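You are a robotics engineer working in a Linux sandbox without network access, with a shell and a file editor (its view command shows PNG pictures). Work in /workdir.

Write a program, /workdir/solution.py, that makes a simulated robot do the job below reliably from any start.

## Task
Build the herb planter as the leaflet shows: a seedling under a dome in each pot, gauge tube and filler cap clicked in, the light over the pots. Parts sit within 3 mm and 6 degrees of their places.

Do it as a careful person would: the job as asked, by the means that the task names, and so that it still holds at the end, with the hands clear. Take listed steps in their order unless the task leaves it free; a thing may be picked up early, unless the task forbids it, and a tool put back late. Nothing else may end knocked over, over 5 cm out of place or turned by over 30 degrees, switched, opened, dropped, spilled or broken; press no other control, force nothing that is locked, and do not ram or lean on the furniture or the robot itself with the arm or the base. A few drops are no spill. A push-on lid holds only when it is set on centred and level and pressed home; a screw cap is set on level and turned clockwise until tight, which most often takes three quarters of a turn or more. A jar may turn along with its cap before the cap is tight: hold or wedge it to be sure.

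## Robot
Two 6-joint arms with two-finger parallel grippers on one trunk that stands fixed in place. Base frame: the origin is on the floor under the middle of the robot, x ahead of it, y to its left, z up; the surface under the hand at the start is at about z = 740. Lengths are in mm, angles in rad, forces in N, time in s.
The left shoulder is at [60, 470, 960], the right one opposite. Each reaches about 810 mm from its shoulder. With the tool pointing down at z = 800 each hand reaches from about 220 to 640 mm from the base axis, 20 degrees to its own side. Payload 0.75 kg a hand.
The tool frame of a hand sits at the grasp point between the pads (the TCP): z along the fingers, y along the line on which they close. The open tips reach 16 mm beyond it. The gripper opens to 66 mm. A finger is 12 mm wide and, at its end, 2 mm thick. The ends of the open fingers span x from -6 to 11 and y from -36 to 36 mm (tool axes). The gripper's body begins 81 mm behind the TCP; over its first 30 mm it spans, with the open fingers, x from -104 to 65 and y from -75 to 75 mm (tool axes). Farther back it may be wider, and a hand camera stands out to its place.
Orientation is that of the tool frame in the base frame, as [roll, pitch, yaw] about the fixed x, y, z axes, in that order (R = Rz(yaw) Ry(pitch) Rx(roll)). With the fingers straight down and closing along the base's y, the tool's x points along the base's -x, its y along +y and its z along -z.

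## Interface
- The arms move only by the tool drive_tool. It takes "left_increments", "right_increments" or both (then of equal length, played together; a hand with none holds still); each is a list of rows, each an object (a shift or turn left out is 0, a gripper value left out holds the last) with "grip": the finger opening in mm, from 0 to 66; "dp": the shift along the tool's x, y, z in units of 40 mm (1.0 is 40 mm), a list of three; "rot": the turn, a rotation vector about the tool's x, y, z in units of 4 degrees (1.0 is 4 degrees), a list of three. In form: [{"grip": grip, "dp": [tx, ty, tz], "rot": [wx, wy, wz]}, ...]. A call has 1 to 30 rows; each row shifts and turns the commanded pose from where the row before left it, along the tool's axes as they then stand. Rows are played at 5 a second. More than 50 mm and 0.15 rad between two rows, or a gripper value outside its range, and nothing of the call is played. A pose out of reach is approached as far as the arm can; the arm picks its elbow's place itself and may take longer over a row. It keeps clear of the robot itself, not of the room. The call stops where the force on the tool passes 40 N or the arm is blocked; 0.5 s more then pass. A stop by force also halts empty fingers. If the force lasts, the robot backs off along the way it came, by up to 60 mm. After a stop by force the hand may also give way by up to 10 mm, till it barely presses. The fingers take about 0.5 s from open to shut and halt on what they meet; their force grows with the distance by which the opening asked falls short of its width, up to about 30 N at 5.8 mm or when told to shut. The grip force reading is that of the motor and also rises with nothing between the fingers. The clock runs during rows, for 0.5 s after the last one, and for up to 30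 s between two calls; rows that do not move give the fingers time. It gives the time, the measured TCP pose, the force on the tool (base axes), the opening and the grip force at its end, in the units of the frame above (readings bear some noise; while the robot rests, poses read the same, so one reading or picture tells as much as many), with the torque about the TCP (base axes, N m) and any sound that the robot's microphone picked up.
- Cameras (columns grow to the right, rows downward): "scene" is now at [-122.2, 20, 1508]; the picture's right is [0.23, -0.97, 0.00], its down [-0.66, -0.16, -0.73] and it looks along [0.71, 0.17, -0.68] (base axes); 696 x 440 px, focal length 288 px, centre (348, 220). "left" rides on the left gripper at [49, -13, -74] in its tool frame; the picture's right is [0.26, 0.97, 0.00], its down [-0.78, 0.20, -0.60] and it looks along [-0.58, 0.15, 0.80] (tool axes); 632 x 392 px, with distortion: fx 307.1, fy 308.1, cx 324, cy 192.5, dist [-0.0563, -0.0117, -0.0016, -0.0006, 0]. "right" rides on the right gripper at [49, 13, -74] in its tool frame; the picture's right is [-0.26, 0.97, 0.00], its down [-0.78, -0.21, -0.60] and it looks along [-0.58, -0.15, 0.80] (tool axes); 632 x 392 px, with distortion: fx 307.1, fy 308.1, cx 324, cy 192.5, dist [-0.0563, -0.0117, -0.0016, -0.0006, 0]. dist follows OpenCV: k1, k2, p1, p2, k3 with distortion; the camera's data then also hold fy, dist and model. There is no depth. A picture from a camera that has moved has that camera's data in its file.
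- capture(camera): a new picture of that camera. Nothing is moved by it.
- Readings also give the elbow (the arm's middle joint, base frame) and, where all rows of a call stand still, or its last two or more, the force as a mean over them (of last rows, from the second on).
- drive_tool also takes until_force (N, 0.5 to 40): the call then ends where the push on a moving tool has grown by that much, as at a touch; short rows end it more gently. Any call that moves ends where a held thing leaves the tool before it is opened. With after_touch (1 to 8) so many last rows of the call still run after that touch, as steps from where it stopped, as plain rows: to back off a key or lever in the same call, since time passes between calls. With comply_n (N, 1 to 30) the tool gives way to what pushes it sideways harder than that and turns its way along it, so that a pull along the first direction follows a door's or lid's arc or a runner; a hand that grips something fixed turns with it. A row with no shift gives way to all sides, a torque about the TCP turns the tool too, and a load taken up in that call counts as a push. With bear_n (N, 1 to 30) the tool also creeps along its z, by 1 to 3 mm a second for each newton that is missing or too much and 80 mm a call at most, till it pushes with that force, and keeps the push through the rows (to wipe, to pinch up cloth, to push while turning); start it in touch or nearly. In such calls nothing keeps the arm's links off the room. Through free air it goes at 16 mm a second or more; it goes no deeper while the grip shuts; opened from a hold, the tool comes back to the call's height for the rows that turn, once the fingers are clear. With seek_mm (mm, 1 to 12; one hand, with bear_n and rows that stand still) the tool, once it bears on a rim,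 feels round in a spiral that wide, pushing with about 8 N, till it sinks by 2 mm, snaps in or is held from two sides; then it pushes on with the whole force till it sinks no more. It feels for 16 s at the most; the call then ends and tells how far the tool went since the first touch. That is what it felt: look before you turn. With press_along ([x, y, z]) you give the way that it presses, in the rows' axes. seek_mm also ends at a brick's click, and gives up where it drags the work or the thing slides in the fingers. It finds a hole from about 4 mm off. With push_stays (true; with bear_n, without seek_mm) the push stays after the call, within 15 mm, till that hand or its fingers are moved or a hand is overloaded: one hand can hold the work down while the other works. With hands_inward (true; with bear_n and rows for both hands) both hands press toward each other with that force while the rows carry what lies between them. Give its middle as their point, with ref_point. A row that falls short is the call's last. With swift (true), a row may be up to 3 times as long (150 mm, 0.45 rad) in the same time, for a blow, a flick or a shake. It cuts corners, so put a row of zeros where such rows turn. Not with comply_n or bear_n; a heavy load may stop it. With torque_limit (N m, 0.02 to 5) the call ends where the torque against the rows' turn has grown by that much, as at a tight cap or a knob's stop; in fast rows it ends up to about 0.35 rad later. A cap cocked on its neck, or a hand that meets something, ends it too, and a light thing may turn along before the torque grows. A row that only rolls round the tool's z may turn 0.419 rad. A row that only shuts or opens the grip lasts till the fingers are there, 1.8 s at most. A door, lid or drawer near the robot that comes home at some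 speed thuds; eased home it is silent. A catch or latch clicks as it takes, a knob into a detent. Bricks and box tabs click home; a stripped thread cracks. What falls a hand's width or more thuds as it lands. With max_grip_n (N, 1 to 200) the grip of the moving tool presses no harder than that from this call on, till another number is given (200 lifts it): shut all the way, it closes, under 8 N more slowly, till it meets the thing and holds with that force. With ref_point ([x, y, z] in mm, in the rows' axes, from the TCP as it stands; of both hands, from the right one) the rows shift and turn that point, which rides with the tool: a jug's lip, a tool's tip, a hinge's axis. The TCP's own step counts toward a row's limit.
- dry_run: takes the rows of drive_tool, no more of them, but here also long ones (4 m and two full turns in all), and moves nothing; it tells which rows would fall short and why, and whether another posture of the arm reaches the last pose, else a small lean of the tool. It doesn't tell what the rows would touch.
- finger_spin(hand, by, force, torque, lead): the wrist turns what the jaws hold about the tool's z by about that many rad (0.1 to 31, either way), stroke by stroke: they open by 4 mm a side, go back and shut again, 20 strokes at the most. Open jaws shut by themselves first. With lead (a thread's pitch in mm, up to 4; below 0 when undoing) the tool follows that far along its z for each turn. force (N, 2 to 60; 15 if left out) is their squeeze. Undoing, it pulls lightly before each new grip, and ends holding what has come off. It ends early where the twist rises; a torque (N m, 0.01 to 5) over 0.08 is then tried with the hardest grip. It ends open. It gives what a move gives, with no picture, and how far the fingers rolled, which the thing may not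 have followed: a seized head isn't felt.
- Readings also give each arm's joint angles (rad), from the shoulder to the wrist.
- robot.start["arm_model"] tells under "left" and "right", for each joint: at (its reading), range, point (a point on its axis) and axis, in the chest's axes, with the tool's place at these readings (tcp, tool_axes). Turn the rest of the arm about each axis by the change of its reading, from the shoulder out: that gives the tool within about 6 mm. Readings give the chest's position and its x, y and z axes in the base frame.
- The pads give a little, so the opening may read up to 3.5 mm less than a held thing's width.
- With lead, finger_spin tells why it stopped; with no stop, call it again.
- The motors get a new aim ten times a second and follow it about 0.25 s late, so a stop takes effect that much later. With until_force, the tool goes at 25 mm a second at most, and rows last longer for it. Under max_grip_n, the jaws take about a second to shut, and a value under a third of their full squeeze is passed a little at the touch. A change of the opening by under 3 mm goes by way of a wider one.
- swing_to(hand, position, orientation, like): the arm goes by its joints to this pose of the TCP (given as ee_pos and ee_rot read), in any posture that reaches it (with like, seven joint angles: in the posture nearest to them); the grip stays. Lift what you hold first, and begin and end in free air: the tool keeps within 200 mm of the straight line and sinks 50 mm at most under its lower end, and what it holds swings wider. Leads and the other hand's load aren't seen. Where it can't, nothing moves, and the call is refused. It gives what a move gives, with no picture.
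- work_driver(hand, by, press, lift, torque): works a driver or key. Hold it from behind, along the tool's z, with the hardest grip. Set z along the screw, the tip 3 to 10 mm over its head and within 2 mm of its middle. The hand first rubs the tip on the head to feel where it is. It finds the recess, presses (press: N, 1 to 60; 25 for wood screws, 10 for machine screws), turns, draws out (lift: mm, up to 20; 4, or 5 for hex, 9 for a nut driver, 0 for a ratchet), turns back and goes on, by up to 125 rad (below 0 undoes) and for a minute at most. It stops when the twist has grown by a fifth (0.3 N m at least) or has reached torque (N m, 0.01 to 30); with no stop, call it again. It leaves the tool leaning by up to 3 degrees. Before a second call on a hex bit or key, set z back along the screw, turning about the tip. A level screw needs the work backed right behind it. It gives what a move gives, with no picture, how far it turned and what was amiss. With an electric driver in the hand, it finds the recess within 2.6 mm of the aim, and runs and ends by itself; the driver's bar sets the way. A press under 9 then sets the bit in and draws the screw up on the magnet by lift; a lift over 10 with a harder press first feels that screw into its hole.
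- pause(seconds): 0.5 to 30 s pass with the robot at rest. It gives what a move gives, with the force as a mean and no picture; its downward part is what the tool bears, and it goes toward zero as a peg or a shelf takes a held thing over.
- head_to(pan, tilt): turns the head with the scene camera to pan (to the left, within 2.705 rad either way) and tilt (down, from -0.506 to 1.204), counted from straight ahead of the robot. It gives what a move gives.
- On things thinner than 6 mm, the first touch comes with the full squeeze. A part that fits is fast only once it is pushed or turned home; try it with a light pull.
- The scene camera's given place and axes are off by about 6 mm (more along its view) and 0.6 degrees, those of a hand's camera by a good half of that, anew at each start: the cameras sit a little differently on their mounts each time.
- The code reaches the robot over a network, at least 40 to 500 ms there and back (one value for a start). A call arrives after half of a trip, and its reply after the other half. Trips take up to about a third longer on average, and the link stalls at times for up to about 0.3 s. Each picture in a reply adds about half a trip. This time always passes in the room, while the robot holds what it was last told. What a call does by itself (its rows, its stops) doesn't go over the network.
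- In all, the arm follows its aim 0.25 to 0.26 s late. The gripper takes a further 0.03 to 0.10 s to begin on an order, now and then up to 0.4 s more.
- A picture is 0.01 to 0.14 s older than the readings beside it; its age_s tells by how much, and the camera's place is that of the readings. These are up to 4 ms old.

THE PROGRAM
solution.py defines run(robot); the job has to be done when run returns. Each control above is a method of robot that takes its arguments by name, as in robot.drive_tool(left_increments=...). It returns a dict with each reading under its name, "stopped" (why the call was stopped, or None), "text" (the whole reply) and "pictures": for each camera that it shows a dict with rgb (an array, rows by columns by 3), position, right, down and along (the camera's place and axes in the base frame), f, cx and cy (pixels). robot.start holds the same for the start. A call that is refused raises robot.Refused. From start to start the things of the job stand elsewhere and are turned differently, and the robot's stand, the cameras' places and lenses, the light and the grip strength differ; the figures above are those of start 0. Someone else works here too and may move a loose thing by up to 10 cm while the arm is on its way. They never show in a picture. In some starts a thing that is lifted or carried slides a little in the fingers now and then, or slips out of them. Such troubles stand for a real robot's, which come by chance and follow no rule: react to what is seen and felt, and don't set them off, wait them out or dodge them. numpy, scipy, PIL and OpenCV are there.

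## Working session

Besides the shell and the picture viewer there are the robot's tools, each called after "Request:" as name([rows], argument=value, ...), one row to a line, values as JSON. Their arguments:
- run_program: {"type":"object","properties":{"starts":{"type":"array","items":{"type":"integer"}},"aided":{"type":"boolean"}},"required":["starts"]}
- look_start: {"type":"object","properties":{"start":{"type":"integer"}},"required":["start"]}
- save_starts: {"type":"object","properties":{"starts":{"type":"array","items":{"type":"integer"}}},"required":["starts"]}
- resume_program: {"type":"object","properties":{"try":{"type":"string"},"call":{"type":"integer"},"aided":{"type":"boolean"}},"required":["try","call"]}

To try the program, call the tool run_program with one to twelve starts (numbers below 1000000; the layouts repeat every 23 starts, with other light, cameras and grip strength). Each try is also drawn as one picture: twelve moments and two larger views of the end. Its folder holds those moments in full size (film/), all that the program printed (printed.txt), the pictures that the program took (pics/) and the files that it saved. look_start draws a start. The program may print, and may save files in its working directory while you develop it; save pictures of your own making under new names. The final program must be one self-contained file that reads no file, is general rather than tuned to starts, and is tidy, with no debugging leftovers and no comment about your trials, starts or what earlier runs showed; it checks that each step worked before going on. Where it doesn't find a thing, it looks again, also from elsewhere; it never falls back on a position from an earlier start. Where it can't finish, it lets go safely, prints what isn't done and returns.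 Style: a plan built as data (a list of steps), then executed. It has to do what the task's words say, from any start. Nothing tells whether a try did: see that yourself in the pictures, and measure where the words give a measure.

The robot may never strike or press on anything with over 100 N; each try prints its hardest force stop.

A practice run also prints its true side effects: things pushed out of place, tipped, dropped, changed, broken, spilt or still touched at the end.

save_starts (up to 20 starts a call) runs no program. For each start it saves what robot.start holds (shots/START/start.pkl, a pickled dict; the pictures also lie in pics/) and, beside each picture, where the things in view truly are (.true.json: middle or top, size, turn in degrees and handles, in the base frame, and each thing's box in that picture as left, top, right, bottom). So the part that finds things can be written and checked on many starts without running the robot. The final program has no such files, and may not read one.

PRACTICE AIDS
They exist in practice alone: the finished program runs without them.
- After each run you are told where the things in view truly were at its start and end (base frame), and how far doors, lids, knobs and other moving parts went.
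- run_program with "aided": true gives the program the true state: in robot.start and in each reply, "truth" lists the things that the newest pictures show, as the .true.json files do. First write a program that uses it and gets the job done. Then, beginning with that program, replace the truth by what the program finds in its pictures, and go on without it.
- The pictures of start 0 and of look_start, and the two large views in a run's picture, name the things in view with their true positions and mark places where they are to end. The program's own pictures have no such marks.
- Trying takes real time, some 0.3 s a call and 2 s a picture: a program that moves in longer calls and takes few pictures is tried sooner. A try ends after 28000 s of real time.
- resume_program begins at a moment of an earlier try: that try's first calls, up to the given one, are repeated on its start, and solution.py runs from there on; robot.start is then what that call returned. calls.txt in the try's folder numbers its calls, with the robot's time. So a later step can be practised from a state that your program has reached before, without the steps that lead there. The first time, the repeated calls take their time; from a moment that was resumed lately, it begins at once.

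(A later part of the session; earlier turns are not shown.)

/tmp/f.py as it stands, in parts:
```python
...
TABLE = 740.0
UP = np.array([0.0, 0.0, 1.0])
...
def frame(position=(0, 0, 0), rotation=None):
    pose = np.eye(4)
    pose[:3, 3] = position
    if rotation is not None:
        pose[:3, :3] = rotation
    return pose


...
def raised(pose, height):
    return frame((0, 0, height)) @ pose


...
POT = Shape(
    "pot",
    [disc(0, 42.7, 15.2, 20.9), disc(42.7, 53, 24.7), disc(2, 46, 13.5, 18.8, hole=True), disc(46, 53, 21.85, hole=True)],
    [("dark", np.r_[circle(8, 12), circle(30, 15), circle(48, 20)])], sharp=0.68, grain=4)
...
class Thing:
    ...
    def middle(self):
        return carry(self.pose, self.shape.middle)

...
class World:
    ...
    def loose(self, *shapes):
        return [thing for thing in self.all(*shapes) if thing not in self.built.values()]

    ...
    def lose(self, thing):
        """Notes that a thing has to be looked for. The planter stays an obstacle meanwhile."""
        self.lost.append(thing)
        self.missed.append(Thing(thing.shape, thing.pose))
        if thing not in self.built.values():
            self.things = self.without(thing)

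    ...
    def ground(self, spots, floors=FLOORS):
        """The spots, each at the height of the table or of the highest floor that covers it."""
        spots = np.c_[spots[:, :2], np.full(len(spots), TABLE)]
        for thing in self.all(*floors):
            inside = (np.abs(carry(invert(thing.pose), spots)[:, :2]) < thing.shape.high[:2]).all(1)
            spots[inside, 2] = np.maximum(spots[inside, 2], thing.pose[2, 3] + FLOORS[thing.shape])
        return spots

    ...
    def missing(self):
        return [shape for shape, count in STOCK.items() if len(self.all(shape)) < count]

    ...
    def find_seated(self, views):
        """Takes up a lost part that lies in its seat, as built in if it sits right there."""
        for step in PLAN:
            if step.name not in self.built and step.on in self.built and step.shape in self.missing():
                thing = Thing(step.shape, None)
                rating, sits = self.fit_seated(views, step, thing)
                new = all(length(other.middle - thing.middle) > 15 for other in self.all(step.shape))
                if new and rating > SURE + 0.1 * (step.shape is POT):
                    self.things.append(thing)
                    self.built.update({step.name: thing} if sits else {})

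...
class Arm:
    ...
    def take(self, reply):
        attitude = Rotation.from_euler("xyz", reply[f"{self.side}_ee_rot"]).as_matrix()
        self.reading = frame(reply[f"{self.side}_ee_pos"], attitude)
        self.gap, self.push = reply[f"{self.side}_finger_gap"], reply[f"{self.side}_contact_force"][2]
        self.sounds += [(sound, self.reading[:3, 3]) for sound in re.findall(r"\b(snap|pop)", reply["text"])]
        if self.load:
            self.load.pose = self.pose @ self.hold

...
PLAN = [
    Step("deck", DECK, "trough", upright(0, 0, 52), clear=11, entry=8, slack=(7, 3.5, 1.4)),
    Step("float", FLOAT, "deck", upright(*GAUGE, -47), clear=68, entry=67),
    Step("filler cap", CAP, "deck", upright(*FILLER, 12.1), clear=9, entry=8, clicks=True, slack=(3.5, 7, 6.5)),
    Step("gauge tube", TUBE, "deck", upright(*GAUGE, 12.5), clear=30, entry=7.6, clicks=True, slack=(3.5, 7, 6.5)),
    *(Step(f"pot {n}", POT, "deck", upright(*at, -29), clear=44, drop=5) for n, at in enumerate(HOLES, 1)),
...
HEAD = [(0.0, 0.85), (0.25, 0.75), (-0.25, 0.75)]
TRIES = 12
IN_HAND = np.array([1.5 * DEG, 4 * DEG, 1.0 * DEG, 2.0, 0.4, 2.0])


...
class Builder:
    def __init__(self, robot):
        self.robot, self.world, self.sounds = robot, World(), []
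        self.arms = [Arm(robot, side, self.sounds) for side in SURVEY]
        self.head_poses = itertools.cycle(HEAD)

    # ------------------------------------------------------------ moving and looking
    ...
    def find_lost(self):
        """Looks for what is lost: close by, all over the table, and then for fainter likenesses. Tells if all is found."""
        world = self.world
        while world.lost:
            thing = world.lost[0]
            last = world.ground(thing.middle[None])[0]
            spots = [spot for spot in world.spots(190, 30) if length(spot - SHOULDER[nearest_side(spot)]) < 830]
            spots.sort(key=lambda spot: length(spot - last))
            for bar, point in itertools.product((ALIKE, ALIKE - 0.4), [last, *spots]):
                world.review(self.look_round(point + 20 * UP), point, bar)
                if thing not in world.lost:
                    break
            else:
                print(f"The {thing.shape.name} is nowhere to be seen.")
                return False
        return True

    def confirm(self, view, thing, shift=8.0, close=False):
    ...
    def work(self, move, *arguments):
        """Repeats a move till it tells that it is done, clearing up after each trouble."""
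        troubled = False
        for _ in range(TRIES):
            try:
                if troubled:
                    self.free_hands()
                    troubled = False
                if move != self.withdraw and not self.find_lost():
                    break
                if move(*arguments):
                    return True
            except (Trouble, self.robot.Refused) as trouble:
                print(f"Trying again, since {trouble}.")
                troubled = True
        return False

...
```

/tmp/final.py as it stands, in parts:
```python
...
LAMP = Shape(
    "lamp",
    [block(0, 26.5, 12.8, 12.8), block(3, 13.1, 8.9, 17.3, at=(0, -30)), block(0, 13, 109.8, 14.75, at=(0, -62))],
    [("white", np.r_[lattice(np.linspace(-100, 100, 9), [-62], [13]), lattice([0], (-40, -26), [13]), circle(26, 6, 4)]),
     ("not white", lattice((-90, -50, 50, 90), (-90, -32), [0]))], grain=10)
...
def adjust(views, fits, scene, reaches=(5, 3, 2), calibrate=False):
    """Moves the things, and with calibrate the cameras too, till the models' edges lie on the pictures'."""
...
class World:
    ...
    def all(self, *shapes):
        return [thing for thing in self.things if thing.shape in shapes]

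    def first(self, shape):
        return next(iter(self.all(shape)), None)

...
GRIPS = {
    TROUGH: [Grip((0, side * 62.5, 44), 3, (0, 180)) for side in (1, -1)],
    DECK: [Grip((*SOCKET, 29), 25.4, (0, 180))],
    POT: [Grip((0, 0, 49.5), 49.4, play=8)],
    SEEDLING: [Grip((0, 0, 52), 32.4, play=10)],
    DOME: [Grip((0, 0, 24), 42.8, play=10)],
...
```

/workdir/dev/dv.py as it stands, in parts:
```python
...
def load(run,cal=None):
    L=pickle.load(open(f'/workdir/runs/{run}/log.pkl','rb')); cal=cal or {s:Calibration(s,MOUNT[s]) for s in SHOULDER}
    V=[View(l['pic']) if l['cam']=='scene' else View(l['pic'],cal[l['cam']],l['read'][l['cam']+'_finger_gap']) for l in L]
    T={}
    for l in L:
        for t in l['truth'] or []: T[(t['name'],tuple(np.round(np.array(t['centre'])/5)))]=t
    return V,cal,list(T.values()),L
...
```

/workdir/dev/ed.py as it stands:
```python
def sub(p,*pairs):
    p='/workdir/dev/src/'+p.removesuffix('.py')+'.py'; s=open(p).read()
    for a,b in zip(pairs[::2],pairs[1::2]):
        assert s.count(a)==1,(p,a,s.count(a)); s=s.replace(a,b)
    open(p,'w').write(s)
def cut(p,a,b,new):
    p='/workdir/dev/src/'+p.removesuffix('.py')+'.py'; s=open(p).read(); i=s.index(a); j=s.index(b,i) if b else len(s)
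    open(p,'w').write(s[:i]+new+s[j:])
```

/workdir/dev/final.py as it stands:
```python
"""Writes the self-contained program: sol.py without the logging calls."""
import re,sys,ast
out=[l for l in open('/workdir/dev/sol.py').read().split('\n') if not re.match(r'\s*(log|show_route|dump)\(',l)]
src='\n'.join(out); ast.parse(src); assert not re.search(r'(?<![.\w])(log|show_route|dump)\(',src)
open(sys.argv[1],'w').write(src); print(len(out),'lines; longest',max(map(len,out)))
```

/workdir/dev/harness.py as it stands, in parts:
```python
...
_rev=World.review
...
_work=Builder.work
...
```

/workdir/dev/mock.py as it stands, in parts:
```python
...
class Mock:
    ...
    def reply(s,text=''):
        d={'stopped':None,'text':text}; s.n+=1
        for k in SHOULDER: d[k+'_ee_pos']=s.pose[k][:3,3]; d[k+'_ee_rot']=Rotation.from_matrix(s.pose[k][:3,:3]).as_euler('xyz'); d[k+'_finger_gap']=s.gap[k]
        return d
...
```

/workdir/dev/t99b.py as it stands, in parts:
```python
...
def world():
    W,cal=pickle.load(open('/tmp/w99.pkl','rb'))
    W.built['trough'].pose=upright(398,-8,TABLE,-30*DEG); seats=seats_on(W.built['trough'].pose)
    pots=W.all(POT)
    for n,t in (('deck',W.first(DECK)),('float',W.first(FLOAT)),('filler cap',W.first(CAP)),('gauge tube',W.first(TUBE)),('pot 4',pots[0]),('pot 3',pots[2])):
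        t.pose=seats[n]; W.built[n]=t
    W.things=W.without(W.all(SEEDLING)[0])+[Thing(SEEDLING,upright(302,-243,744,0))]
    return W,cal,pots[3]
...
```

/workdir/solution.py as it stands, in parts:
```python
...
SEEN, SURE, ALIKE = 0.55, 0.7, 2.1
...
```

View /tmp/v.png

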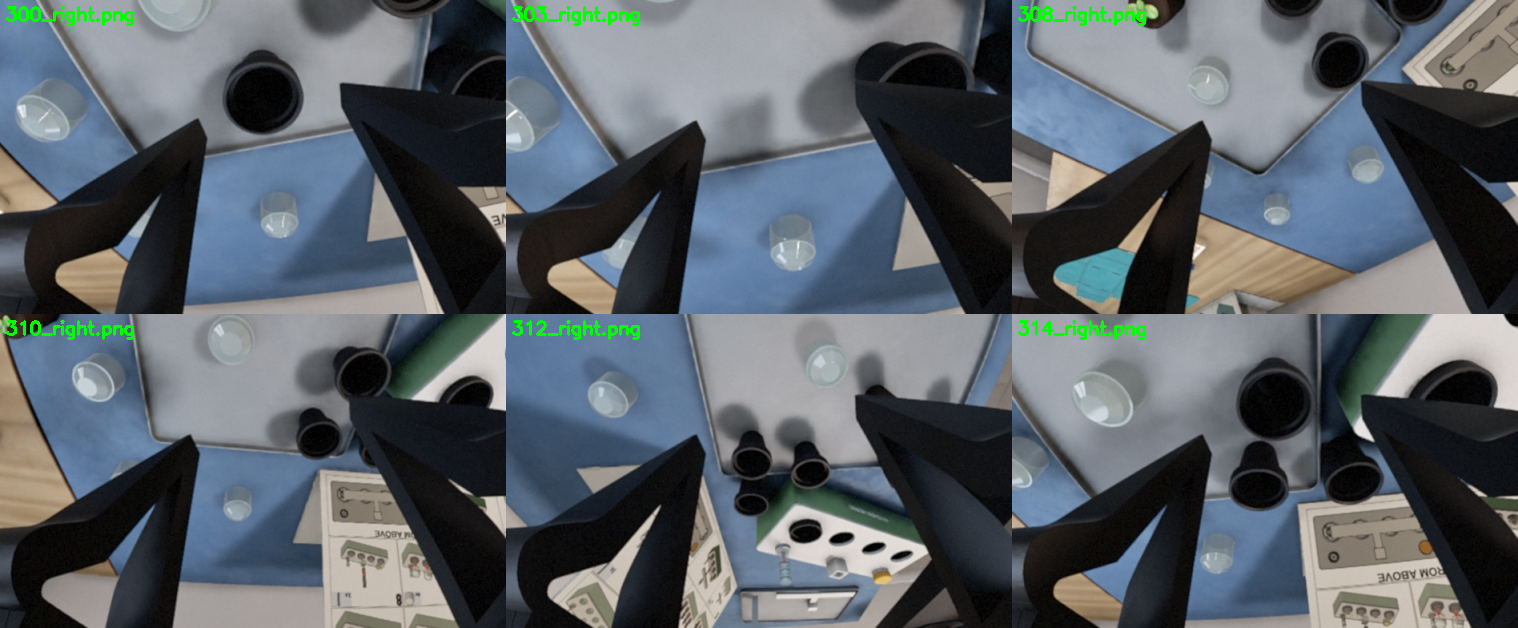

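```bash
cd /workdir/dev; cp -r src src_old13; python - <<'E'
from ed import sub
sub('60_world',
'''        """Takes up a lost part that lies in its seat, as built in if it sits right there."""
        for step in PLAN:
            if step.name not in self.built and step.on in self.built and step.shape in self.missing():
''','''        """Takes up a part that was lost in the air or on the planter and lies in its seat, as built in if it sits right."""
        aloft = [thing.shape for thing in self.lost if max(thing.middle[2], self.ground(thing.middle[None])[0, 2]) > TABLE + 38]
        for step in (step for step in PLAN if step.shape in aloft):
            if step.name not in self.built and step.on in self.built and step.shape in self.missing():
''')
sub('70_arm',
'''        self.reading = frame(reply[f"{self.side}_ee_pos"], attitude)
''','''        self.reading, self.clock = frame(reply[f"{self.side}_ee_pos"], attitude), reply["clock"]
''')
sub('90_build',
'''TRIES = 12
''','''TRIES = 12
PATIENCE = 45 * 60.0
''',
'''        self.head_poses = itertools.cycle(HEAD)
''','''        self.head_poses, self.deadline = itertools.cycle(HEAD), robot.start["clock"] + PATIENCE

    @property
    def late(self):
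        return max(arm.clock for arm in self.arms) > self.deadline
''',
'''        while world.lost:
''','''        while world.lost and not self.late:
''',
'''                if thing not in world.lost:
                    break
''','''                if thing not in world.lost or self.late:
                    break
''',
'''                print(f"The {thing.shape.name} is nowhere to be seen.")
                return False
        return True
''','''                print(f"The {thing.shape.name} is nowhere to be seen.")
                return False
        return not world.lost
''',
'''                if move != self.withdraw and not self.find_lost():
''','''                if move != self.withdraw and (self.late or not self.find_lost()):
''')
E
python build.py; python final.py /tmp/f.py; python unused.py; diff final_042.py /tmp/f.py
cat > t122.py <<'E'
from harness import *
S=pickle.load(open('/workdir/shots/0/start.pkl','rb')); print('start clock',S['clock'])
class R: start=S; Refused=type('Refused',(Exception,),{})
b=Builder(R); print('late',b.late,'found',b.find_lost()); b.arms[1].clock=2701; print('late',b.late,'work',_work(b,b.survey) if 0 else harness._work(b,b.survey))
b,_=pickle.load(open('/workdir/runs/039_start104/cp_pot_2.pkl','rb')); w=b.world
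step=next(s for s in PLAN if s.shape is POT and s.name not in w.built); pot=w.loose(POT)[0]; seat=w.built['deck'].pose@step.seat
asked=[]; w.fit_seated=lambda v,s,t:(asked.append(s.name),setattr(t,'pose',seat),(0.,False))[2]
start=pot.pose; w.lose(pot)
for name,pose in (('on table',start),('on tray',frame(start[:3,3]*(1,1,0)+744*UP)),('lifted',raised(start,30)),('in seat',seat),('sunk fit',raised(seat,-15))):
    pot.pose=pose; asked.clear(); w.find_seated([]); print(name,asked)
E
sed -i '1a import harness' t122.py; timeout 60 python t122.py
```

```text
2186 lines; longest 130
unused arg edges _eye
1136,1137c1136,1138
<         """Takes up a lost part that lies in its seat, as built in if it sits right there."""
<         for step in PLAN:
---
>         """Takes up a part that was lost in the air or on the planter and lies in its seat, as built in if it sits right."""
>         aloft = [thing.shape for thing in self.lost if max(thing.middle[2], self.ground(thing.middle[None])[0, 2]) > TABLE + 38]
>         for step in (step for step in PLAN if step.shape in aloft):
1228c1229
<         self.reading = frame(reply[f"{self.side}_ee_pos"], attitude)
---
>         self.reading, self.clock = frame(reply[f"{self.side}_ee_pos"], attitude), reply["clock"]
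1766a1768
> PATIENCE = 45 * 60.0
1778c1780,1784
<         self.head_poses = itertools.cycle(HEAD)
---
>         self.head_poses, self.deadline = itertools.cycle(HEAD), robot.start["clock"] + PATIENCE
> 
>     @property
>     def late(self):
>         return max(arm.clock for arm in self.arms) > self.deadline
1810c1816
<         while world.lost:
---
>         while world.lost and not self.late:
1817c1823
<                 if thing not in world.lost:
---
>                 if thing not in world.lost or self.late:
1822c1828
<         return True
---
>         return not world.lost
2152c2158
<                 if move != self.withdraw and not self.find_lost():
---
>                 if move != self.withdraw and (self.late or not self.find_lost()):
start clock 0.0
late False found True
late True work False
Traceback (most recent call last):
  File "/workdir/dev/t122.py", line 7, in <module>
    step=next(s for s in PLAN if s.shape is POT and s.name not in w.built); pot=w.loose(POT)[0]; seat=w.built['deck'].pose@step.seat
StopIteration
```

```bash
cd /workdir/dev; sed -i 's/cp_pot_2/cp_gauge_tube/' t122.py; timeout 60 python t122.py && cp /tmp/f.py /workdir/solution.py && cp /tmp/f.py final_043.py; cmp /workdir/solution.py final_043.py
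```

```text
start clock 0.0
late False found True
late True work False
on table []
on tray []
lifted ['pot 1', 'pot 2', 'pot 3', 'pot 4']
in seat ['pot 1', 'pot 2', 'pot 3', 'pot 4']
sunk fit ['pot 1', 'pot 2', 'pot 3', 'pot 4']
```

Request:
run_program(starts=[126,127,129,130,131,132,133,135,136,145])

```text
start 126: the program ran to its end; ended at 1461 s after 646 calls; force stops 0; side effects: none; picture: runs/043_start126/film.png
truly, at the start (base frame, mm): planter trough middle [455.0, 75.0, 770.0], turned -90.0 degrees; planter deck middle [417.0, 535.0, 764.0], turned 37.0 degrees; seedling pot middle [318.0, -265.0, 770.0], turned -102.0 degrees; basil seedling middle [337.0, -435.0, 776.0], turned 7.0 degrees; seedling dome middle [329.0, -7.0, 761.0], turned 34.0 degrees; seedling pot middle [467.0, -271.0, 770.0], turned 70.0 degrees; basil seedling middle [766.0, -352.0, 776.0], turned 38.0 degrees; seedling dome middle [348.0, 70.0, 761.0], turned 48.0 degrees; seedling pot middle [489.0, -186.0, 770.0], turned 49.0 degrees; basil seedling middle [394.0, -440.0, 776.0], turned 65.0 degrees; seedling dome middle [464.0, -450.0, 761.0], turned -14.0 degrees; seedling pot middle [347.0, -155.0, 770.0], turned 77.0 degrees; basil seedling middle [700.0, -286.0, 776.0], turned -176.0 degrees; seedling dome middle [558.0, 0.0, 761.0], turned -3.0 degrees; level float middle [515.0, -340.0, 788.0], turned -90.0 degrees; light post middle [560.0, 315.0, 809.0], turned -90.0 degrees
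truly, at the end (base frame, mm): planter trough middle [374.0, 68.0, 770.0], turned -58.0 degrees; planter deck middle [374.0, 68.0, 812.0], turned -58.0 degrees; seedling pot middle [413.0, -35.0, 789.0], turned -146.0 degrees; basil seedling middle [374.0, 27.0, 802.0], turned -9.0 degrees; seedling dome middle [337.0, 88.0, 829.0], turned -129.0 degrees; seedling pot middle [337.0, 87.0, 789.0], turned 71.0 degrees; basil seedling middle [412.0, -34.0, 802.0], turned 51.0 degrees; seedling dome middle [298.0, 149.0, 829.0], turned -4.0 degrees; seedling pot middle [298.0, 149.0, 789.0], turned 34.0 degrees; basil seedling middle [337.0, 88.0, 802.0], turned 54.0 degrees; seedling dome middle [374.0, 26.0, 829.0], turned -13.0 degrees; seedling pot middle [374.0, 26.0, 789.0], turned 105.0 degrees; basil seedling middle [297.0, 149.0, 802.0], turned -127.0 degrees; seedling dome middle [412.0, -35.0, 829.0], turned 46.0 degrees; level float middle [466.0, -7.0, 790.0], turned -28.0 degrees; light post middle [407.0, 89.0, 870.0], turned -148.0 degrees
The planter is built.

start 127: the program ran to its end; ended at 1221 s after 602 calls; force stops 0; side effects: none; picture: runs/043_start127/film.png
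truly, at the start (base frame, mm): planter trough middle [457.0, 51.0, 770.0], turned -77.0 degrees; planter deck middle [486.0, 453.0, 763.0], turned 177.0 degrees; seedling pot middle [297.0, -30.0, 766.0], turned 38.0 degrees; basil seedling middle [473.0, -212.0, 780.0], turned -141.0 degrees; seedling dome middle [335.0, -394.0, 765.0], turned 34.0 degrees; seedling pot middle [395.0, -196.0, 770.0], turned -90.0 degrees; basil seedling middle [294.0, -192.0, 780.0], turned -80.0 degrees; seedling dome middle [395.0, -271.0, 765.0], turned -90.0 degrees; seedling pot middle [293.0, -115.0, 766.0], turned 67.0 degrees; basil seedling middle [736.0, -287.0, 776.0], turned -43.0 degrees; seedling dome middle [421.0, -473.0, 761.0], turned -81.0 degrees; seedling pot middle [316.0, -288.0, 770.0], turned 159.0 degrees; basil seedling middle [705.0, -378.0, 776.0], turned -87.0 degrees; seedling dome middle [549.0, -528.0, 761.0], turned 160.0 degrees; level float middle [515.0, -390.0, 788.0], turned -90.0 degrees; light post middle [603.0, 313.0, 809.0], turned -93.0 degrees
truly, at the end (base frame, mm): planter trough middle [388.0, 17.0, 770.0], turned -59.0 degrees; planter deck middle [387.0, 17.0, 812.0], turned -60.0 degrees; seedling pot middle [313.0, 98.0, 789.0], turned -17.0 degrees; basil seedling middle [313.0, 99.0, 802.0], turned -71.0 degrees; seedling dome middle [423.0, -88.0, 829.0], turned 53.0 degrees; seedling pot middle [387.0, -26.0, 789.0], turned -89.0 degrees; basil seedling middle [350.0, 38.0, 802.0], turned -134.0 degrees; seedling dome middle [350.0, 37.0, 829.0], turned -16.0 degrees; seedling pot middle [350.0, 37.0, 789.0], turned 82.0 degrees; basil seedling middle [423.0, -87.0, 802.0], turned -44.0 degrees; seedling dome middle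 [386.0, -26.0, 829.0], turned 8.0 degrees; seedling pot middle [423.0, -88.0, 789.0], turned 174.0 degrees; basil seedling middle [387.0, -26.0, 802.0], turned -57.0 degrees; seedling dome middle [314.0, 98.0, 829.0], turned -80.0 degrees; level float middle [477.0, -60.0, 790.0], turned -74.0 degrees; light post middle [421.0, 37.0, 870.0], turned -149.0 degrees
The planter is built.

start 129: the program ran to its end; ended at 2761 s after 1328 calls; force stops 0; side effects: none; picture: runs/043_start129/film.png
truly, at the start (base frame, mm): planter trough middle [429.0, 99.0, 770.0], turned -3.0 degrees; planter deck middle [455.0, 574.0, 763.0], turned -169.0 degrees; seedling pot middle [382.0, -167.0, 770.0], turned -175.0 degrees; basil seedling middle [450.0, -426.0, 776.0], turned 12.0 degrees; seedling dome middle [345.0, -234.0, 765.0], turned -91.0 degrees; seedling pot middle [456.0, -106.0, 770.0], turned 15.0 degrees; basil seedling middle [270.0, -14.0, 776.0], turned -160.0 degrees; seedling dome middle [606.0, -358.0, 761.0], turned -9.0 degrees; seedling pot middle [706.0, -317.0, 766.0], turned -114.0 degrees; basil seedling middle [556.0, -163.0, 780.0], turned 88.0 degrees; seedling dome middle [381.0, -85.0, 765.0], turned -116.0 degrees; seedling pot middle [555.0, -96.0, 770.0], turned -90.0 degrees; basil seedling middle [471.0, -18.0, 776.0], turned 159.0 degrees; seedling dome middle [678.0, -187.0, 761.0], turned -18.0 degrees; level float middle [515.0, -290.0, 788.0], turned -90.0 degrees; light post middle [603.0, 467.0, 809.0], turned -79.0 degrees
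truly, at the end (base frame, mm): planter trough middle [385.0, 29.0, 770.0], turned 0.0 degrees; planter deck middle [384.0, 29.0, 812.0], turned -1.0 degrees; seedling pot middle [348.0, 7.0, 789.0], turned -160.0 degrees; basil seedling middle [275.0, 8.0, 802.0], turned 58.0 degrees; seedling dome middle [345.0, -234.0, 765.0], turned -91.0 degrees; seedling pot middle [420.0, 7.0, 789.0], turned 38.0 degrees; basil seedling middle [348.0, 7.0, 802.0], turned -160.0 degrees; seedling dome middle [492.0, 7.0, 829.0], turned -9.0 degrees; seedling pot middle [276.0, 8.0, 789.0], turned -42.0 degrees; basil seedling middle [493.0, 8.0, 802.0], turned 77.0 degrees; seedling dome middle [381.0, -85.0, 765.0], turned -116.0 degrees; seedling pot middle [492.0, 7.0, 789.0], turned -90.0 degrees; basil seedling middle [420.0, 8.0, 802.0], turned 168.0 degrees; seedling dome middle [678.0, -187.0, 761.0], turned -18.0 degrees; level float middle [497.0, 66.0, 790.0], turned -106.0 degrees; light post middle [603.0, 467.0, 809.0], turned -79.0 degrees
Trying again, since the float does not go into its seat.
Trying again, since the float does not go into its seat.
Trying again, since the float does not go into its seat.
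Trying again, since the float does not go into its seat.
Trying again, since the float does not go into its seat.
Trying again, since the float does not go into its seat.
Trying again, since the float does not go into its seat.
Trying again, since the filler cap is not in its seat.
Not done: dome 1, dome 2, dome 3, post, lamp

start 130: the program ran to its end; ended at 1878 s after 791 calls; force stops 0; side effects: none; picture: runs/043_start130/film.png
truly, at the start (base frame, mm): planter trough middle [510.0, 140.0, 770.0], turned 7.0 degrees; planter deck middle [539.0, 532.0, 765.0], turned -20.0 degrees; seedling pot middle [340.0, -101.0, 770.0], turned 169.0 degrees; basil seedling middle [713.0, -302.0, 776.0], turned 117.0 degrees; seedling dome middle [412.0, -167.0, 765.0], turned -101.0 degrees; seedling pot middle [747.0, -191.0, 766.0], turned -122.0 degrees; basil seedling middle [315.0, 21.0, 776.0], turned 77.0 degrees; seedling dome middle [309.0, 85.0, 761.0], turned 129.0 degrees; seedling pot middle [465.0, -381.0, 766.0], turned -170.0 degrees; basil seedling middle [399.0, 1.0, 776.0], turned 135.0 degrees; seedling dome middle [591.0, -2.0, 761.0], turned 132.0 degrees; seedling pot middle [482.0, 4.0, 766.0], turned -35.0 degrees; basil seedling middle [429.0, -300.0, 780.0], turned 124.0 degrees; seedling dome middle [592.0, -205.0, 765.0], turned -2.0 degrees; level float middle [565.0, -290.0, 788.0], turned -90.0 degrees; light post middle [608.0, 341.0, 809.0], turned -91.0 degrees
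truly, at the end (base frame, mm): planter trough middle [408.0, 116.0, 770.0], turned 62.0 degrees; planter deck middle [407.0, 115.0, 812.0], turned 62.0 degrees; seedling pot middle [444.0, 136.0, 789.0], turned -144.0 degrees; basil seedling middle [443.0, 136.0, 802.0], turned -172.0 degrees; seedling dome middle [477.0, 200.0, 829.0], turned -70.0 degrees; seedling pot middle [375.0, 10.0, 789.0], turned -30.0 degrees; basil seedling middle [375.0, 11.0, 802.0], turned 28.0 degrees; seedling dome middle [374.0, 10.0, 829.0], turned 14.0 degrees; seedling pot middle [410.0, 74.0, 789.0], turned -163.0 degrees; basil seedling middle [410.0, 74.0, 802.0], turned -148.0 degrees; seedling dome middle [444.0, 136.0, 829.0], turned -158.0 degrees; seedling pot middle [478.0, 200.0, 789.0], turned -31.0 degrees; basil seedling middle [479.0, 200.0, 802.0], turned -149.0 degrees; seedling dome middle [410.0, 75.0, 829.0], turned 41.0 degrees; level float middle [427.0, 232.0, 790.0], turned 45.0 degrees; light post middle [373.0, 133.0, 870.0], turned -118.0 degrees
Trying again, since something is in the way of the right hand.
Trying again, since the dome is not where it was.
The planter is built.

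start 131: the program ran to its end; ended at 1463 s after 690 calls; force stops 0; side effects: none; picture: runs/043_start131/film.png
truly, at the start (base frame, mm): planter trough middle [381.0, 143.0, 770.0], turned 106.0 degrees; planter deck middle [485.0, 593.0, 765.0], turned 21.0 degrees; seedling pot middle [363.0, -372.0, 766.0], turned 92.0 degrees; basil seedling middle [247.0, -176.0, 776.0], turned 85.0 degrees; seedling dome middle [470.0, -405.0, 761.0], turned 84.0 degrees; seedling pot middle [467.0, -215.0, 770.0], turned -88.0 degrees; basil seedling middle [696.0, -128.0, 776.0], turned 106.0 degrees; seedling dome middle [340.0, -170.0, 765.0], turned 62.0 degrees; seedling pot middle [549.0, 149.0, 766.0], turned -67.0 degrees; basil seedling middle [292.0, -286.0, 780.0], turned 33.0 degrees; seedling dome middle [566.0, 73.0, 761.0], turned -90.0 degrees; seedling pot middle [564.0, -101.0, 770.0], turned -70.0 degrees; basil seedling middle [587.0, -414.0, 776.0], turned 83.0 degrees; seedling dome middle [687.0, -244.0, 761.0], turned -126.0 degrees; level float middle [515.0, -290.0, 788.0], turned -90.0 degrees; light post middle [565.0, 379.0, 809.0], turned -91.0 degrees
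truly, at the end (base frame, mm): planter trough middle [305.0, 115.0, 770.0], turned 91.0 degrees; planter deck middle [305.0, 116.0, 812.0], turned 91.0 degrees; seedling pot middle [328.0, 8.0, 789.0], turned -180.0 degrees; basil seedling middle [326.0, 225.0, 802.0], turned -170.0 degrees; seedling dome middle [327.0, 81.0, 829.0], turned 83.0 degrees; seedling pot middle [328.0, 81.0, 789.0], turned -44.0 degrees; basil seedling middle [328.0, 9.0, 802.0], turned 176.0 degrees; seedling dome middle [328.0, 8.0, 829.0], turned 32.0 degrees; seedling pot middle [326.0, 225.0, 789.0], turned -67.0 degrees; basil seedling middle [328.0, 82.0, 802.0], turned -12.0 degrees; seedling dome middle [326.0, 225.0, 829.0], turned -47.0 degrees; seedling pot middle [326.0, 153.0, 789.0], turned -70.0 degrees; basil seedling middle [327.0, 154.0, 802.0], turned 101.0 degrees; seedling dome middle [326.0, 153.0, 829.0], turned -80.0 degrees; level float middle [266.0, 227.0, 790.0], turned -89.0 degrees; light post middle [267.0, 116.0, 870.0], turned -179.0 degrees
Trying again, since the pot is not where it was.
Trying again, since something is in the way of the right hand.
The planter is built.

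start 132: the program ran to its end; ended at 1347 s after 646 calls; force stops 0; side effects: none; picture: runs/043_start132/film.png
truly, at the start (base frame, mm): planter trough middle [465.0, 44.0, 770.0], turned -93.0 degrees; planter deck middle [414.0, 432.0, 763.0], turned 180.0 degrees; seedling pot middle [304.0, -71.0, 766.0], turned -119.0 degrees; basil seedling middle [288.0, -361.0, 780.0], turned 56.0 degrees; seedling dome middle [394.0, -526.0, 761.0], turned 103.0 degrees; seedling pot middle [285.0, 67.0, 766.0], turned 50.0 degrees; basil seedling middle [478.0, -204.0, 780.0], turned -83.0 degrees; seedling dome middle [452.0, -378.0, 765.0], turned 122.0 degrees; seedling pot middle [586.0, 27.0, 766.0], turned -91.0 degrees; basil seedling middle [396.0, -208.0, 780.0], turned -5.0 degrees; seedling dome middle [551.0, -322.0, 765.0], turned -173.0 degrees; seedling pot middle [695.0, -295.0, 766.0], turned 110.0 degrees; basil seedling middle [316.0, -225.0, 780.0], turned 173.0 degrees; seedling dome middle [571.0, -191.0, 765.0], turned 143.0 degrees; level float middle [515.0, -390.0, 788.0], turned -90.0 degrees; light post middle [538.0, 298.0, 809.0], turned -90.0 degrees
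truly, at the end (base frame, mm): planter trough middle [374.0, 19.0, 770.0], turned -58.0 degrees; planter deck middle [374.0, 19.0, 812.0], turned -58.0 degrees; seedling pot middle [412.0, -85.0, 789.0], turned -124.0 degrees; basil seedling middle [412.0, -84.0, 802.0], turned 64.0 degrees; seedling dome middle [412.0, -85.0, 829.0], turned 134.0 degrees; seedling pot middle [375.0, -23.0, 789.0], turned 165.0 degrees; basil seedling middle [298.0, 101.0, 802.0], turned -84.0 degrees; seedling dome middle [375.0, -23.0, 829.0], turned 135.0 degrees; seedling pot middle [299.0, 100.0, 789.0], turned -149.0 degrees; basil seedling middle [335.0, 37.0, 802.0], turned 29.0 degrees; seedling dome middle [336.0, 38.0, 829.0], turned -118.0 degrees; seedling pot middle [336.0, 37.0, 789.0], turned 153.0 degrees; basil seedling middle [375.0, -22.0, 802.0], turned 143.0 degrees; seedling dome middle [299.0, 101.0, 829.0], turned -172.0 degrees; level float middle [465.0, -57.0, 790.0], turned -28.0 degrees; light post middle [407.0, 39.0, 870.0], turned -148.0 degrees
The planter is built.

start 133: the program crashed; ended at 1601 s after 655 calls; force stops 0; side effects: none; picture: runs/043_start133/film.png
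truly, at the start (base frame, mm): planter trough middle [565.0, 18.0, 770.0], turned -84.0 degrees; planter deck middle [511.0, 454.0, 765.0], turned 19.0 degrees; seedling pot middle [305.0, -99.0, 766.0], turned -11.0 degrees; basil seedling middle [778.0, -324.0, 776.0], turned 154.0 degrees; seedling dome middle [369.0, -522.0, 761.0], turned 79.0 degrees; seedling pot middle [372.0, -187.0, 770.0], turned 82.0 degrees; basil seedling middle [552.0, -329.0, 780.0], turned -85.0 degrees; seedling dome middle [639.0, -500.0, 761.0], turned 62.0 degrees; seedling pot middle [441.0, -520.0, 766.0], turned -178.0 degrees; basil seedling middle [374.0, -104.0, 776.0], turned -71.0 degrees; seedling dome middle [744.0, -251.0, 761.0], turned 43.0 degrees; seedling pot middle [380.0, 28.0, 766.0], turned 97.0 degrees; basil seedling middle [459.0, -364.0, 780.0], turned 86.0 degrees; seedling dome middle [378.0, -282.0, 765.0], turned -35.0 degrees; level float middle [565.0, -390.0, 788.0], turned -90.0 degrees; light post middle [591.0, 279.0, 809.0], turned -88.0 degrees
truly, at the end (base frame, mm): planter trough middle [384.0, 18.0, 770.0], turned -75.0 degrees; planter deck middle [384.0, 17.0, 812.0], turned -75.0 degrees; seedling pot middle [354.0, 47.0, 789.0], turned 25.0 degrees; basil seedling middle [389.0, -93.0, 802.0], turned 129.0 degrees; seedling dome middle [371.0, -24.0, 829.0], turned -175.0 degrees; seedling pot middle [371.0, -23.0, 789.0], turned 127.0 degrees; basil seedling middle [336.0, 117.0, 802.0], turned -10.0 degrees; seedling dome middle [336.0, 117.0, 829.0], turned 105.0 degrees; seedling pot middle [390.0, -92.0, 789.0], turned -147.0 degrees; basil seedling middle [353.0, 47.0, 802.0], turned -42.0 degrees; seedling dome middle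 [390.0, -92.0, 829.0], turned 114.0 degrees; seedling pot middle [336.0, 117.0, 789.0], turned 37.0 degrees; basil seedling middle [371.0, -24.0, 802.0], turned 110.0 degrees; seedling dome middle [354.0, 48.0, 829.0], turned -64.0 degrees; light post middle [423.0, 28.0, 870.0], turned -165.0 degrees; grow light middle [407.0, 340.0, 762.0], turned -4.0 degrees
Trying again, since the lamp slipped out.
Traceback (most recent call last):
  File "solution.py", line 2183, in run
    builder.build()
    ~~~~~~~~~~~~~^^
  File "solution.py", line 2173, in build
    if not all(self.work(self.advance, step) for step in self.in_order()):
           ~~~^^^^^^^^^^^^^^^^^^^^^^^^^^^^^^^^^^^^^^^^^^^^^^^^^^^^^^^^^^^
  File "solution.py", line 2173, in <genexpr>
    if not all(self.work(self.advance, step) for step in self.in_order()):
               ~~~~~~~~~^^^^^^^^^^^^^^^^^^^^
  File "solution.py", line 2158, in work
    if move != self.withdraw and (self.late or not self.find_lost()):
                                                   ~~~~~~~~~~~~~~^^
  File "solution.py", line 1822, in find_lost
    world.review(self.look_round(point + 20 * UP), point, bar)
    ~~~~~~~~~~~~^^^^^^^^^^^^^^^^^^^^^^^^^^^^^^^^^^^^^^^^^^^^^^
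  File "solution.py", line 1186, in review
    adjust(views, fits, self.things, (4, 3, 2))
    ~~~~~~^^^^^^^^^^^^^^^^^^^^^^^^^^^^^^^^^^^^^
  File "solution.py", line 708, in adjust
    firmness = np.concatenate([spread for _, spread in unknowns.values()]) ** -2.0
               ~~~~~~~~~~~~~~^^^^^^^^^^^^^^^^^^^^^^^^^^^^^^^^^^^^^^^^^^^^^
ValueError: need at least one array to concatenate

start 135: the program ran to its end; ended at 2730 s after 1190 calls; force stops 0; side effects: none; picture: runs/043_start135/film.png
truly, at the start (base frame, mm): planter trough middle [439.0, 109.0, 770.0], turned -34.0 degrees; planter deck middle [400.0, 529.0, 765.0], turned -172.0 degrees; seedling pot middle [286.0, -220.0, 770.0], turned 167.0 degrees; basil seedling middle [491.0, -224.0, 780.0], turned -55.0 degrees; seedling dome middle [418.0, -263.0, 765.0], turned 35.0 degrees; seedling pot middle [389.0, -85.0, 770.0], turned -91.0 degrees; basil seedling middle [656.0, -288.0, 776.0], turned 9.0 degrees; seedling dome middle [313.0, -417.0, 761.0], turned 76.0 degrees; seedling pot middle [310.0, -85.0, 770.0], turned 151.0 degrees; basil seedling middle [513.0, -355.0, 776.0], turned 50.0 degrees; seedling dome middle [433.0, -399.0, 761.0], turned -157.0 degrees; seedling pot middle [519.0, -108.0, 770.0], turned 167.0 degrees; basil seedling middle [611.0, -353.0, 776.0], turned -52.0 degrees; seedling dome middle [372.0, -167.0, 765.0], turned -92.0 degrees; level float middle [504.0, -282.0, 788.0], turned -91.0 degrees; light post middle [562.0, 368.0, 809.0], turned -82.0 degrees
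truly, at the end (base frame, mm): planter trough middle [391.0, 44.0, 770.0], turned 1.0 degrees; planter deck middle [390.0, 44.0, 812.0], turned 1.0 degrees; seedling pot middle [283.0, 21.0, 789.0], turned 164.0 degrees; basil seedling middle [354.0, 21.0, 802.0], turned -3.0 degrees; seedling dome middle [428.0, 24.0, 829.0], turned 6.0 degrees; seedling pot middle [354.0, 22.0, 789.0], turned -60.0 degrees; basil seedling middle [499.0, 24.0, 802.0], turned 10.0 degrees; seedling dome middle [313.0, -417.0, 761.0], turned 76.0 degrees; seedling pot middle [499.0, 24.0, 789.0], turned 151.0 degrees; basil seedling middle [283.0, 22.0, 802.0], turned 86.0 degrees; seedling dome middle [354.0, 21.0, 829.0], turned -163.0 degrees; seedling pot middle [427.0, 24.0, 789.0], turned -179.0 degrees; basil seedling middle [427.0, 24.0, 802.0], turned 7.0 degrees; seedling dome middle [499.0, 25.0, 829.0], turned -29.0 degrees; level float middle [502.0, 83.0, 790.0], turned -21.0 degrees; light post middle [562.0, 369.0, 809.0], turned -82.0 degrees
Trying again, since the float does not go into its seat.
Trying again, since the float does not go into its seat.
Trying again, since the float does not go into its seat.
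Trying again, since the float does not go into its seat.
Trying again, since the float does not go into its seat.
Trying again, since the float does not go into its seat.
Not done: dome 1, post, lamp

start 136: the program ran to its end; ended at 1314 s after 648 calls; force stops 0; side effects: none; picture: runs/043_start136/film.png
truly, at the start (base frame, mm): planter trough middle [440.0, 26.0, 770.0], turned -89.0 degrees; planter deck middle [421.0, 392.0, 763.0], turned 178.0 degrees; seedling pot middle [299.0, 32.0, 766.0], turned 52.0 degrees; basil seedling middle [624.0, -447.0, 776.0], turned 137.0 degrees; seedling dome middle [295.0, -215.0, 765.0], turned 59.0 degrees; seedling pot middle [288.0, 133.0, 766.0], turned 96.0 degrees; basil seedling middle [312.0, -323.0, 780.0], turned 92.0 degrees; seedling dome middle [311.0, -388.0, 765.0], turned 14.0 degrees; seedling pot middle [572.0, -5.0, 766.0], turned 85.0 degrees; basil seedling middle [557.0, -529.0, 776.0], turned 173.0 degrees; seedling dome middle [298.0, -44.0, 761.0], turned -89.0 degrees; seedling pot middle [485.0, -263.0, 770.0], turned -159.0 degrees; basil seedling middle [396.0, -451.0, 776.0], turned 96.0 degrees; seedling dome middle [661.0, -306.0, 761.0], turned -141.0 degrees; level float middle [515.0, -390.0, 788.0], turned -90.0 degrees; light post middle [541.0, 255.0, 809.0], turned -92.0 degrees
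truly, at the end (base frame, mm): planter trough middle [386.0, 14.0, 770.0], turned -66.0 degrees; planter deck middle [385.0, 14.0, 812.0], turned -65.0 degrees; seedling pot middle [381.0, -27.0, 789.0], turned 77.0 degrees; basil seedling middle [319.0, 103.0, 802.0], turned -177.0 degrees; seedling dome middle [381.0, -27.0, 829.0], turned 40.0 degrees; seedling pot middle [350.0, 38.0, 789.0], turned 102.0 degrees; basil seedling middle [411.0, -92.0, 802.0], turned 85.0 degrees; seedling dome middle [410.0, -93.0, 829.0], turned 24.0 degrees; seedling pot middle [320.0, 104.0, 789.0], turned 66.0 degrees; basil seedling middle [351.0, 39.0, 802.0], turned -116.0 degrees; seedling dome middle [320.0, 104.0, 829.0], turned -157.0 degrees; seedling pot middle [410.0, -93.0, 789.0], turned -133.0 degrees; basil seedling middle [382.0, -27.0, 802.0], turned 119.0 degrees; seedling dome middle [351.0, 39.0, 829.0], turned -114.0 degrees; level float middle [466.0, -72.0, 790.0], turned -51.0 degrees; light post middle [420.0, 31.0, 870.0], turned -155.0 degrees
The planter is built.

start 145: the program ran to its end; ended at 1660 s after 773 calls; force stops 0; side effects: none; picture: runs/043_start145/film.png
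truly, at the start (base frame, mm): planter trough middle [416.0, 96.0, 770.0], turned -34.0 degrees; planter deck middle [477.0, 456.0, 763.0], turned 174.0 degrees; seedling pot middle [305.0, -94.0, 766.0], turned 111.0 degrees; basil seedling middle [354.0, -179.0, 780.0], turned -97.0 degrees; seedling dome middle [463.0, -320.0, 765.0], turned -154.0 degrees; seedling pot middle [530.0, -284.0, 770.0], turned -91.0 degrees; basil seedling middle [452.0, -510.0, 776.0], turned 120.0 degrees; seedling dome middle [516.0, -462.0, 761.0], turned 83.0 degrees; seedling pot middle [475.0, -196.0, 770.0], turned -90.0 degrees; basil seedling middle [450.0, -75.0, 776.0], turned 83.0 degrees; seedling dome middle [700.0, -301.0, 761.0], turned -70.0 degrees; seedling pot middle [556.0, -138.0, 766.0], turned -134.0 degrees; basil seedling middle [393.0, -274.0, 780.0], turned 30.0 degrees; seedling dome middle [663.0, -460.0, 761.0], turned -152.0 degrees; level float middle [515.0, -390.0, 788.0], turned -90.0 degrees; light post middle [588.0, 312.0, 809.0], turned -96.0 degrees
truly, at the end (base frame, mm): planter trough middle [394.0, -7.0, 770.0], turned -30.0 degrees; planter deck middle [394.0, -7.0, 812.0], turned -30.0 degrees; seedling pot middle [476.0, -80.0, 789.0], turned 107.0 degrees; basil seedling middle [289.0, 27.0, 802.0], turned -87.0 degrees; seedling dome middle [414.0, -45.0, 829.0], turned -112.0 degrees; seedling pot middle [290.0, 28.0, 789.0], turned -62.0 degrees; basil seedling middle [414.0, -45.0, 802.0], turned 160.0 degrees; seedling dome middle [477.0, -80.0, 829.0], turned 127.0 degrees; seedling pot middle [414.0, -45.0, 789.0], turned -67.0 degrees; basil seedling middle [351.0, -8.0, 802.0], turned 92.0 degrees; seedling dome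 middle [352.0, -9.0, 829.0], turned -45.0 degrees; seedling pot middle [351.0, -9.0, 789.0], turned -120.0 degrees; basil seedling middle [476.0, -79.0, 802.0], turned 53.0 degrees; seedling dome middle [290.0, 28.0, 829.0], turned -107.0 degrees; light post middle [414.0, 26.0, 870.0], turned -120.0 degrees; grow light middle [397.0, -3.0, 925.0], turned -30.0 degrees
Trying again, since the pot is not where it was.
The planter is built.
```

```bash
cd /workdir/dev; cp -r src src_old14; cp src_old13/70_arm.py src_old13/90_build.py src/; python - <<'E'
from ed import sub
sub('40_vision',
'''    unknowns = {id(fit): (fit.step, fit.spread) for fit in fits}
''','''    if not fits:
        return
    unknowns = {id(fit): (fit.step, fit.spread) for fit in fits}
''')
E
python build.py; python final.py /workdir/solution.py; diff final_042.py /workdir/solution.py
cat > t133.py <<'E'
from harness import *
import importlib.util
spec=importlib.util.spec_from_file_location('fin','/workdir/solution.py'); m=importlib.util.module_from_spec(spec); spec.loader.exec_module(m); print('final imports',callable(m.run), m.adjust([],[],[]))
d='/workdir/runs/039_start104'
b,_=pickle.load(open(d+'/cp_post.pkl','rb')); w=b.world; lamp=w.first(LAMP); true=lamp.middle
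views=[pickle.load(open(f,'rb'))[0] for f in sorted(glob.glob(d+'/v*.pkl')) if int(f[-8:-4])>_][:2]
lamp.pose=raised(lamp.pose,30); w.lose(lamp); print('loose',[t.shape.name for t in w.loose(*GRIPS)])
import harness; harness._rev(w,views,true,ALIKE); print('lost',[t.shape.name for t in w.lost],'found off by',[t.middle-true for t in w.all(LAMP)])
E
timeout 50 python t133.py
python - <<'E'
import cv2,glob,numpy as np
ims=[]
for s in (126,127,130,131,132,136,145,133):
    im=cv2.imread(sorted(glob.glob(f'/workdir/runs/043_start{s}/film/*.png'))[-1])[130:290,(150 if s==133 else 220):(330 if s==133 else 400)]
    im=cv2.resize(im,None,fx=2.2,fy=2.2,interpolation=cv2.INTER_CUBIC); cv2.putText(im,str(s),(5,22),0,.8,(0,255,0),2); ims.append(im)
cv2.imwrite('/tmp/v.png',np.vstack([np.hstack(ims[:4]),np.hstack(ims[4:])]))
E
```

```text
2183 lines; longest 130
700a701,702
>     if not fits:
>         return
1136,1137c1138,1140
<         """Takes up a lost part that lies in its seat, as built in if it sits right there."""
<         for step in PLAN:
---
>         """Takes up a part that was lost in the air or on the planter and lies in its seat, as built in if it sits right."""
>         aloft = [thing.shape for thing in self.lost if max(thing.middle[2], self.ground(thing.middle[None])[0, 2]) > TABLE + 38]
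>         for step in (step for step in PLAN if step.shape in aloft):
final imports True None
loose []
lost ['lamp'] found off by []
```

View /tmp/v.png

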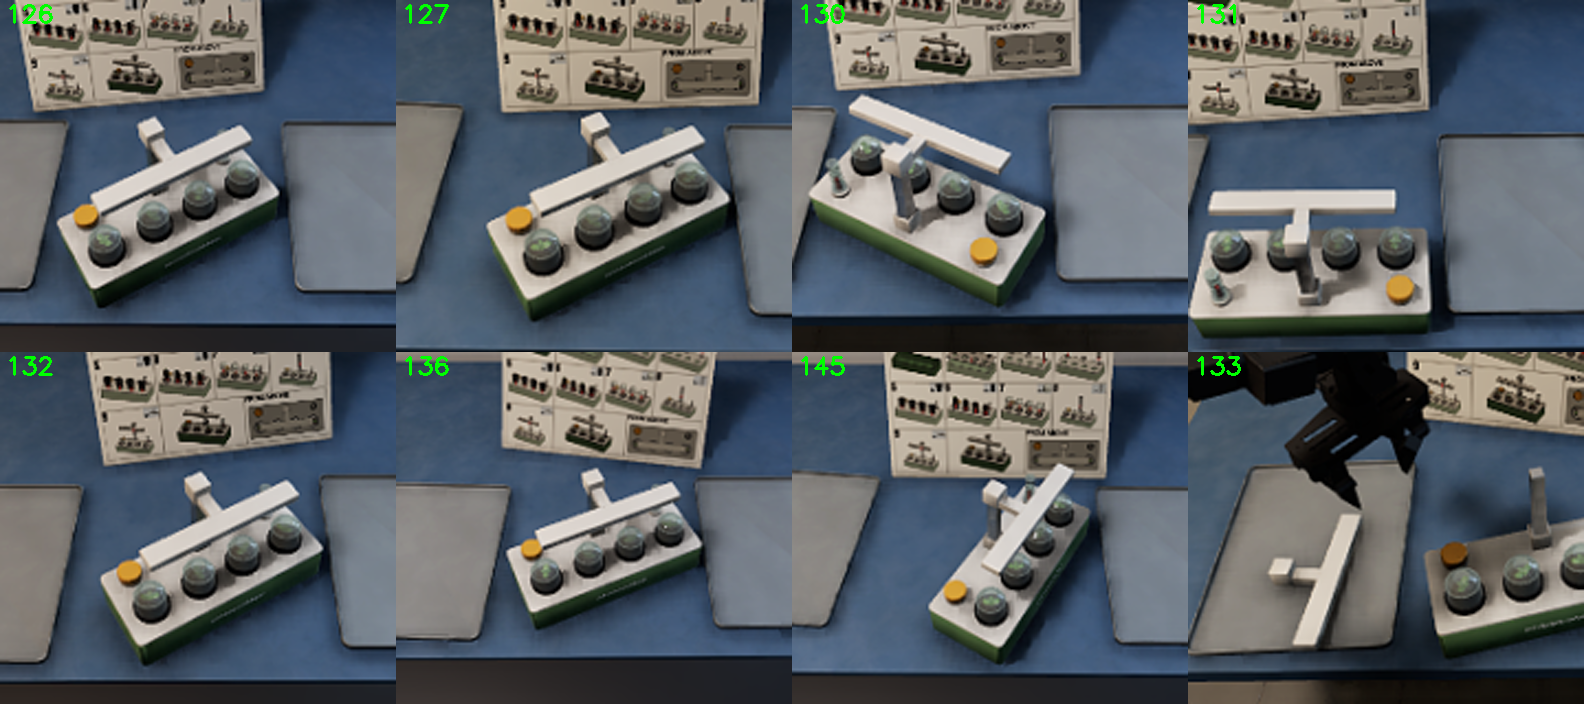

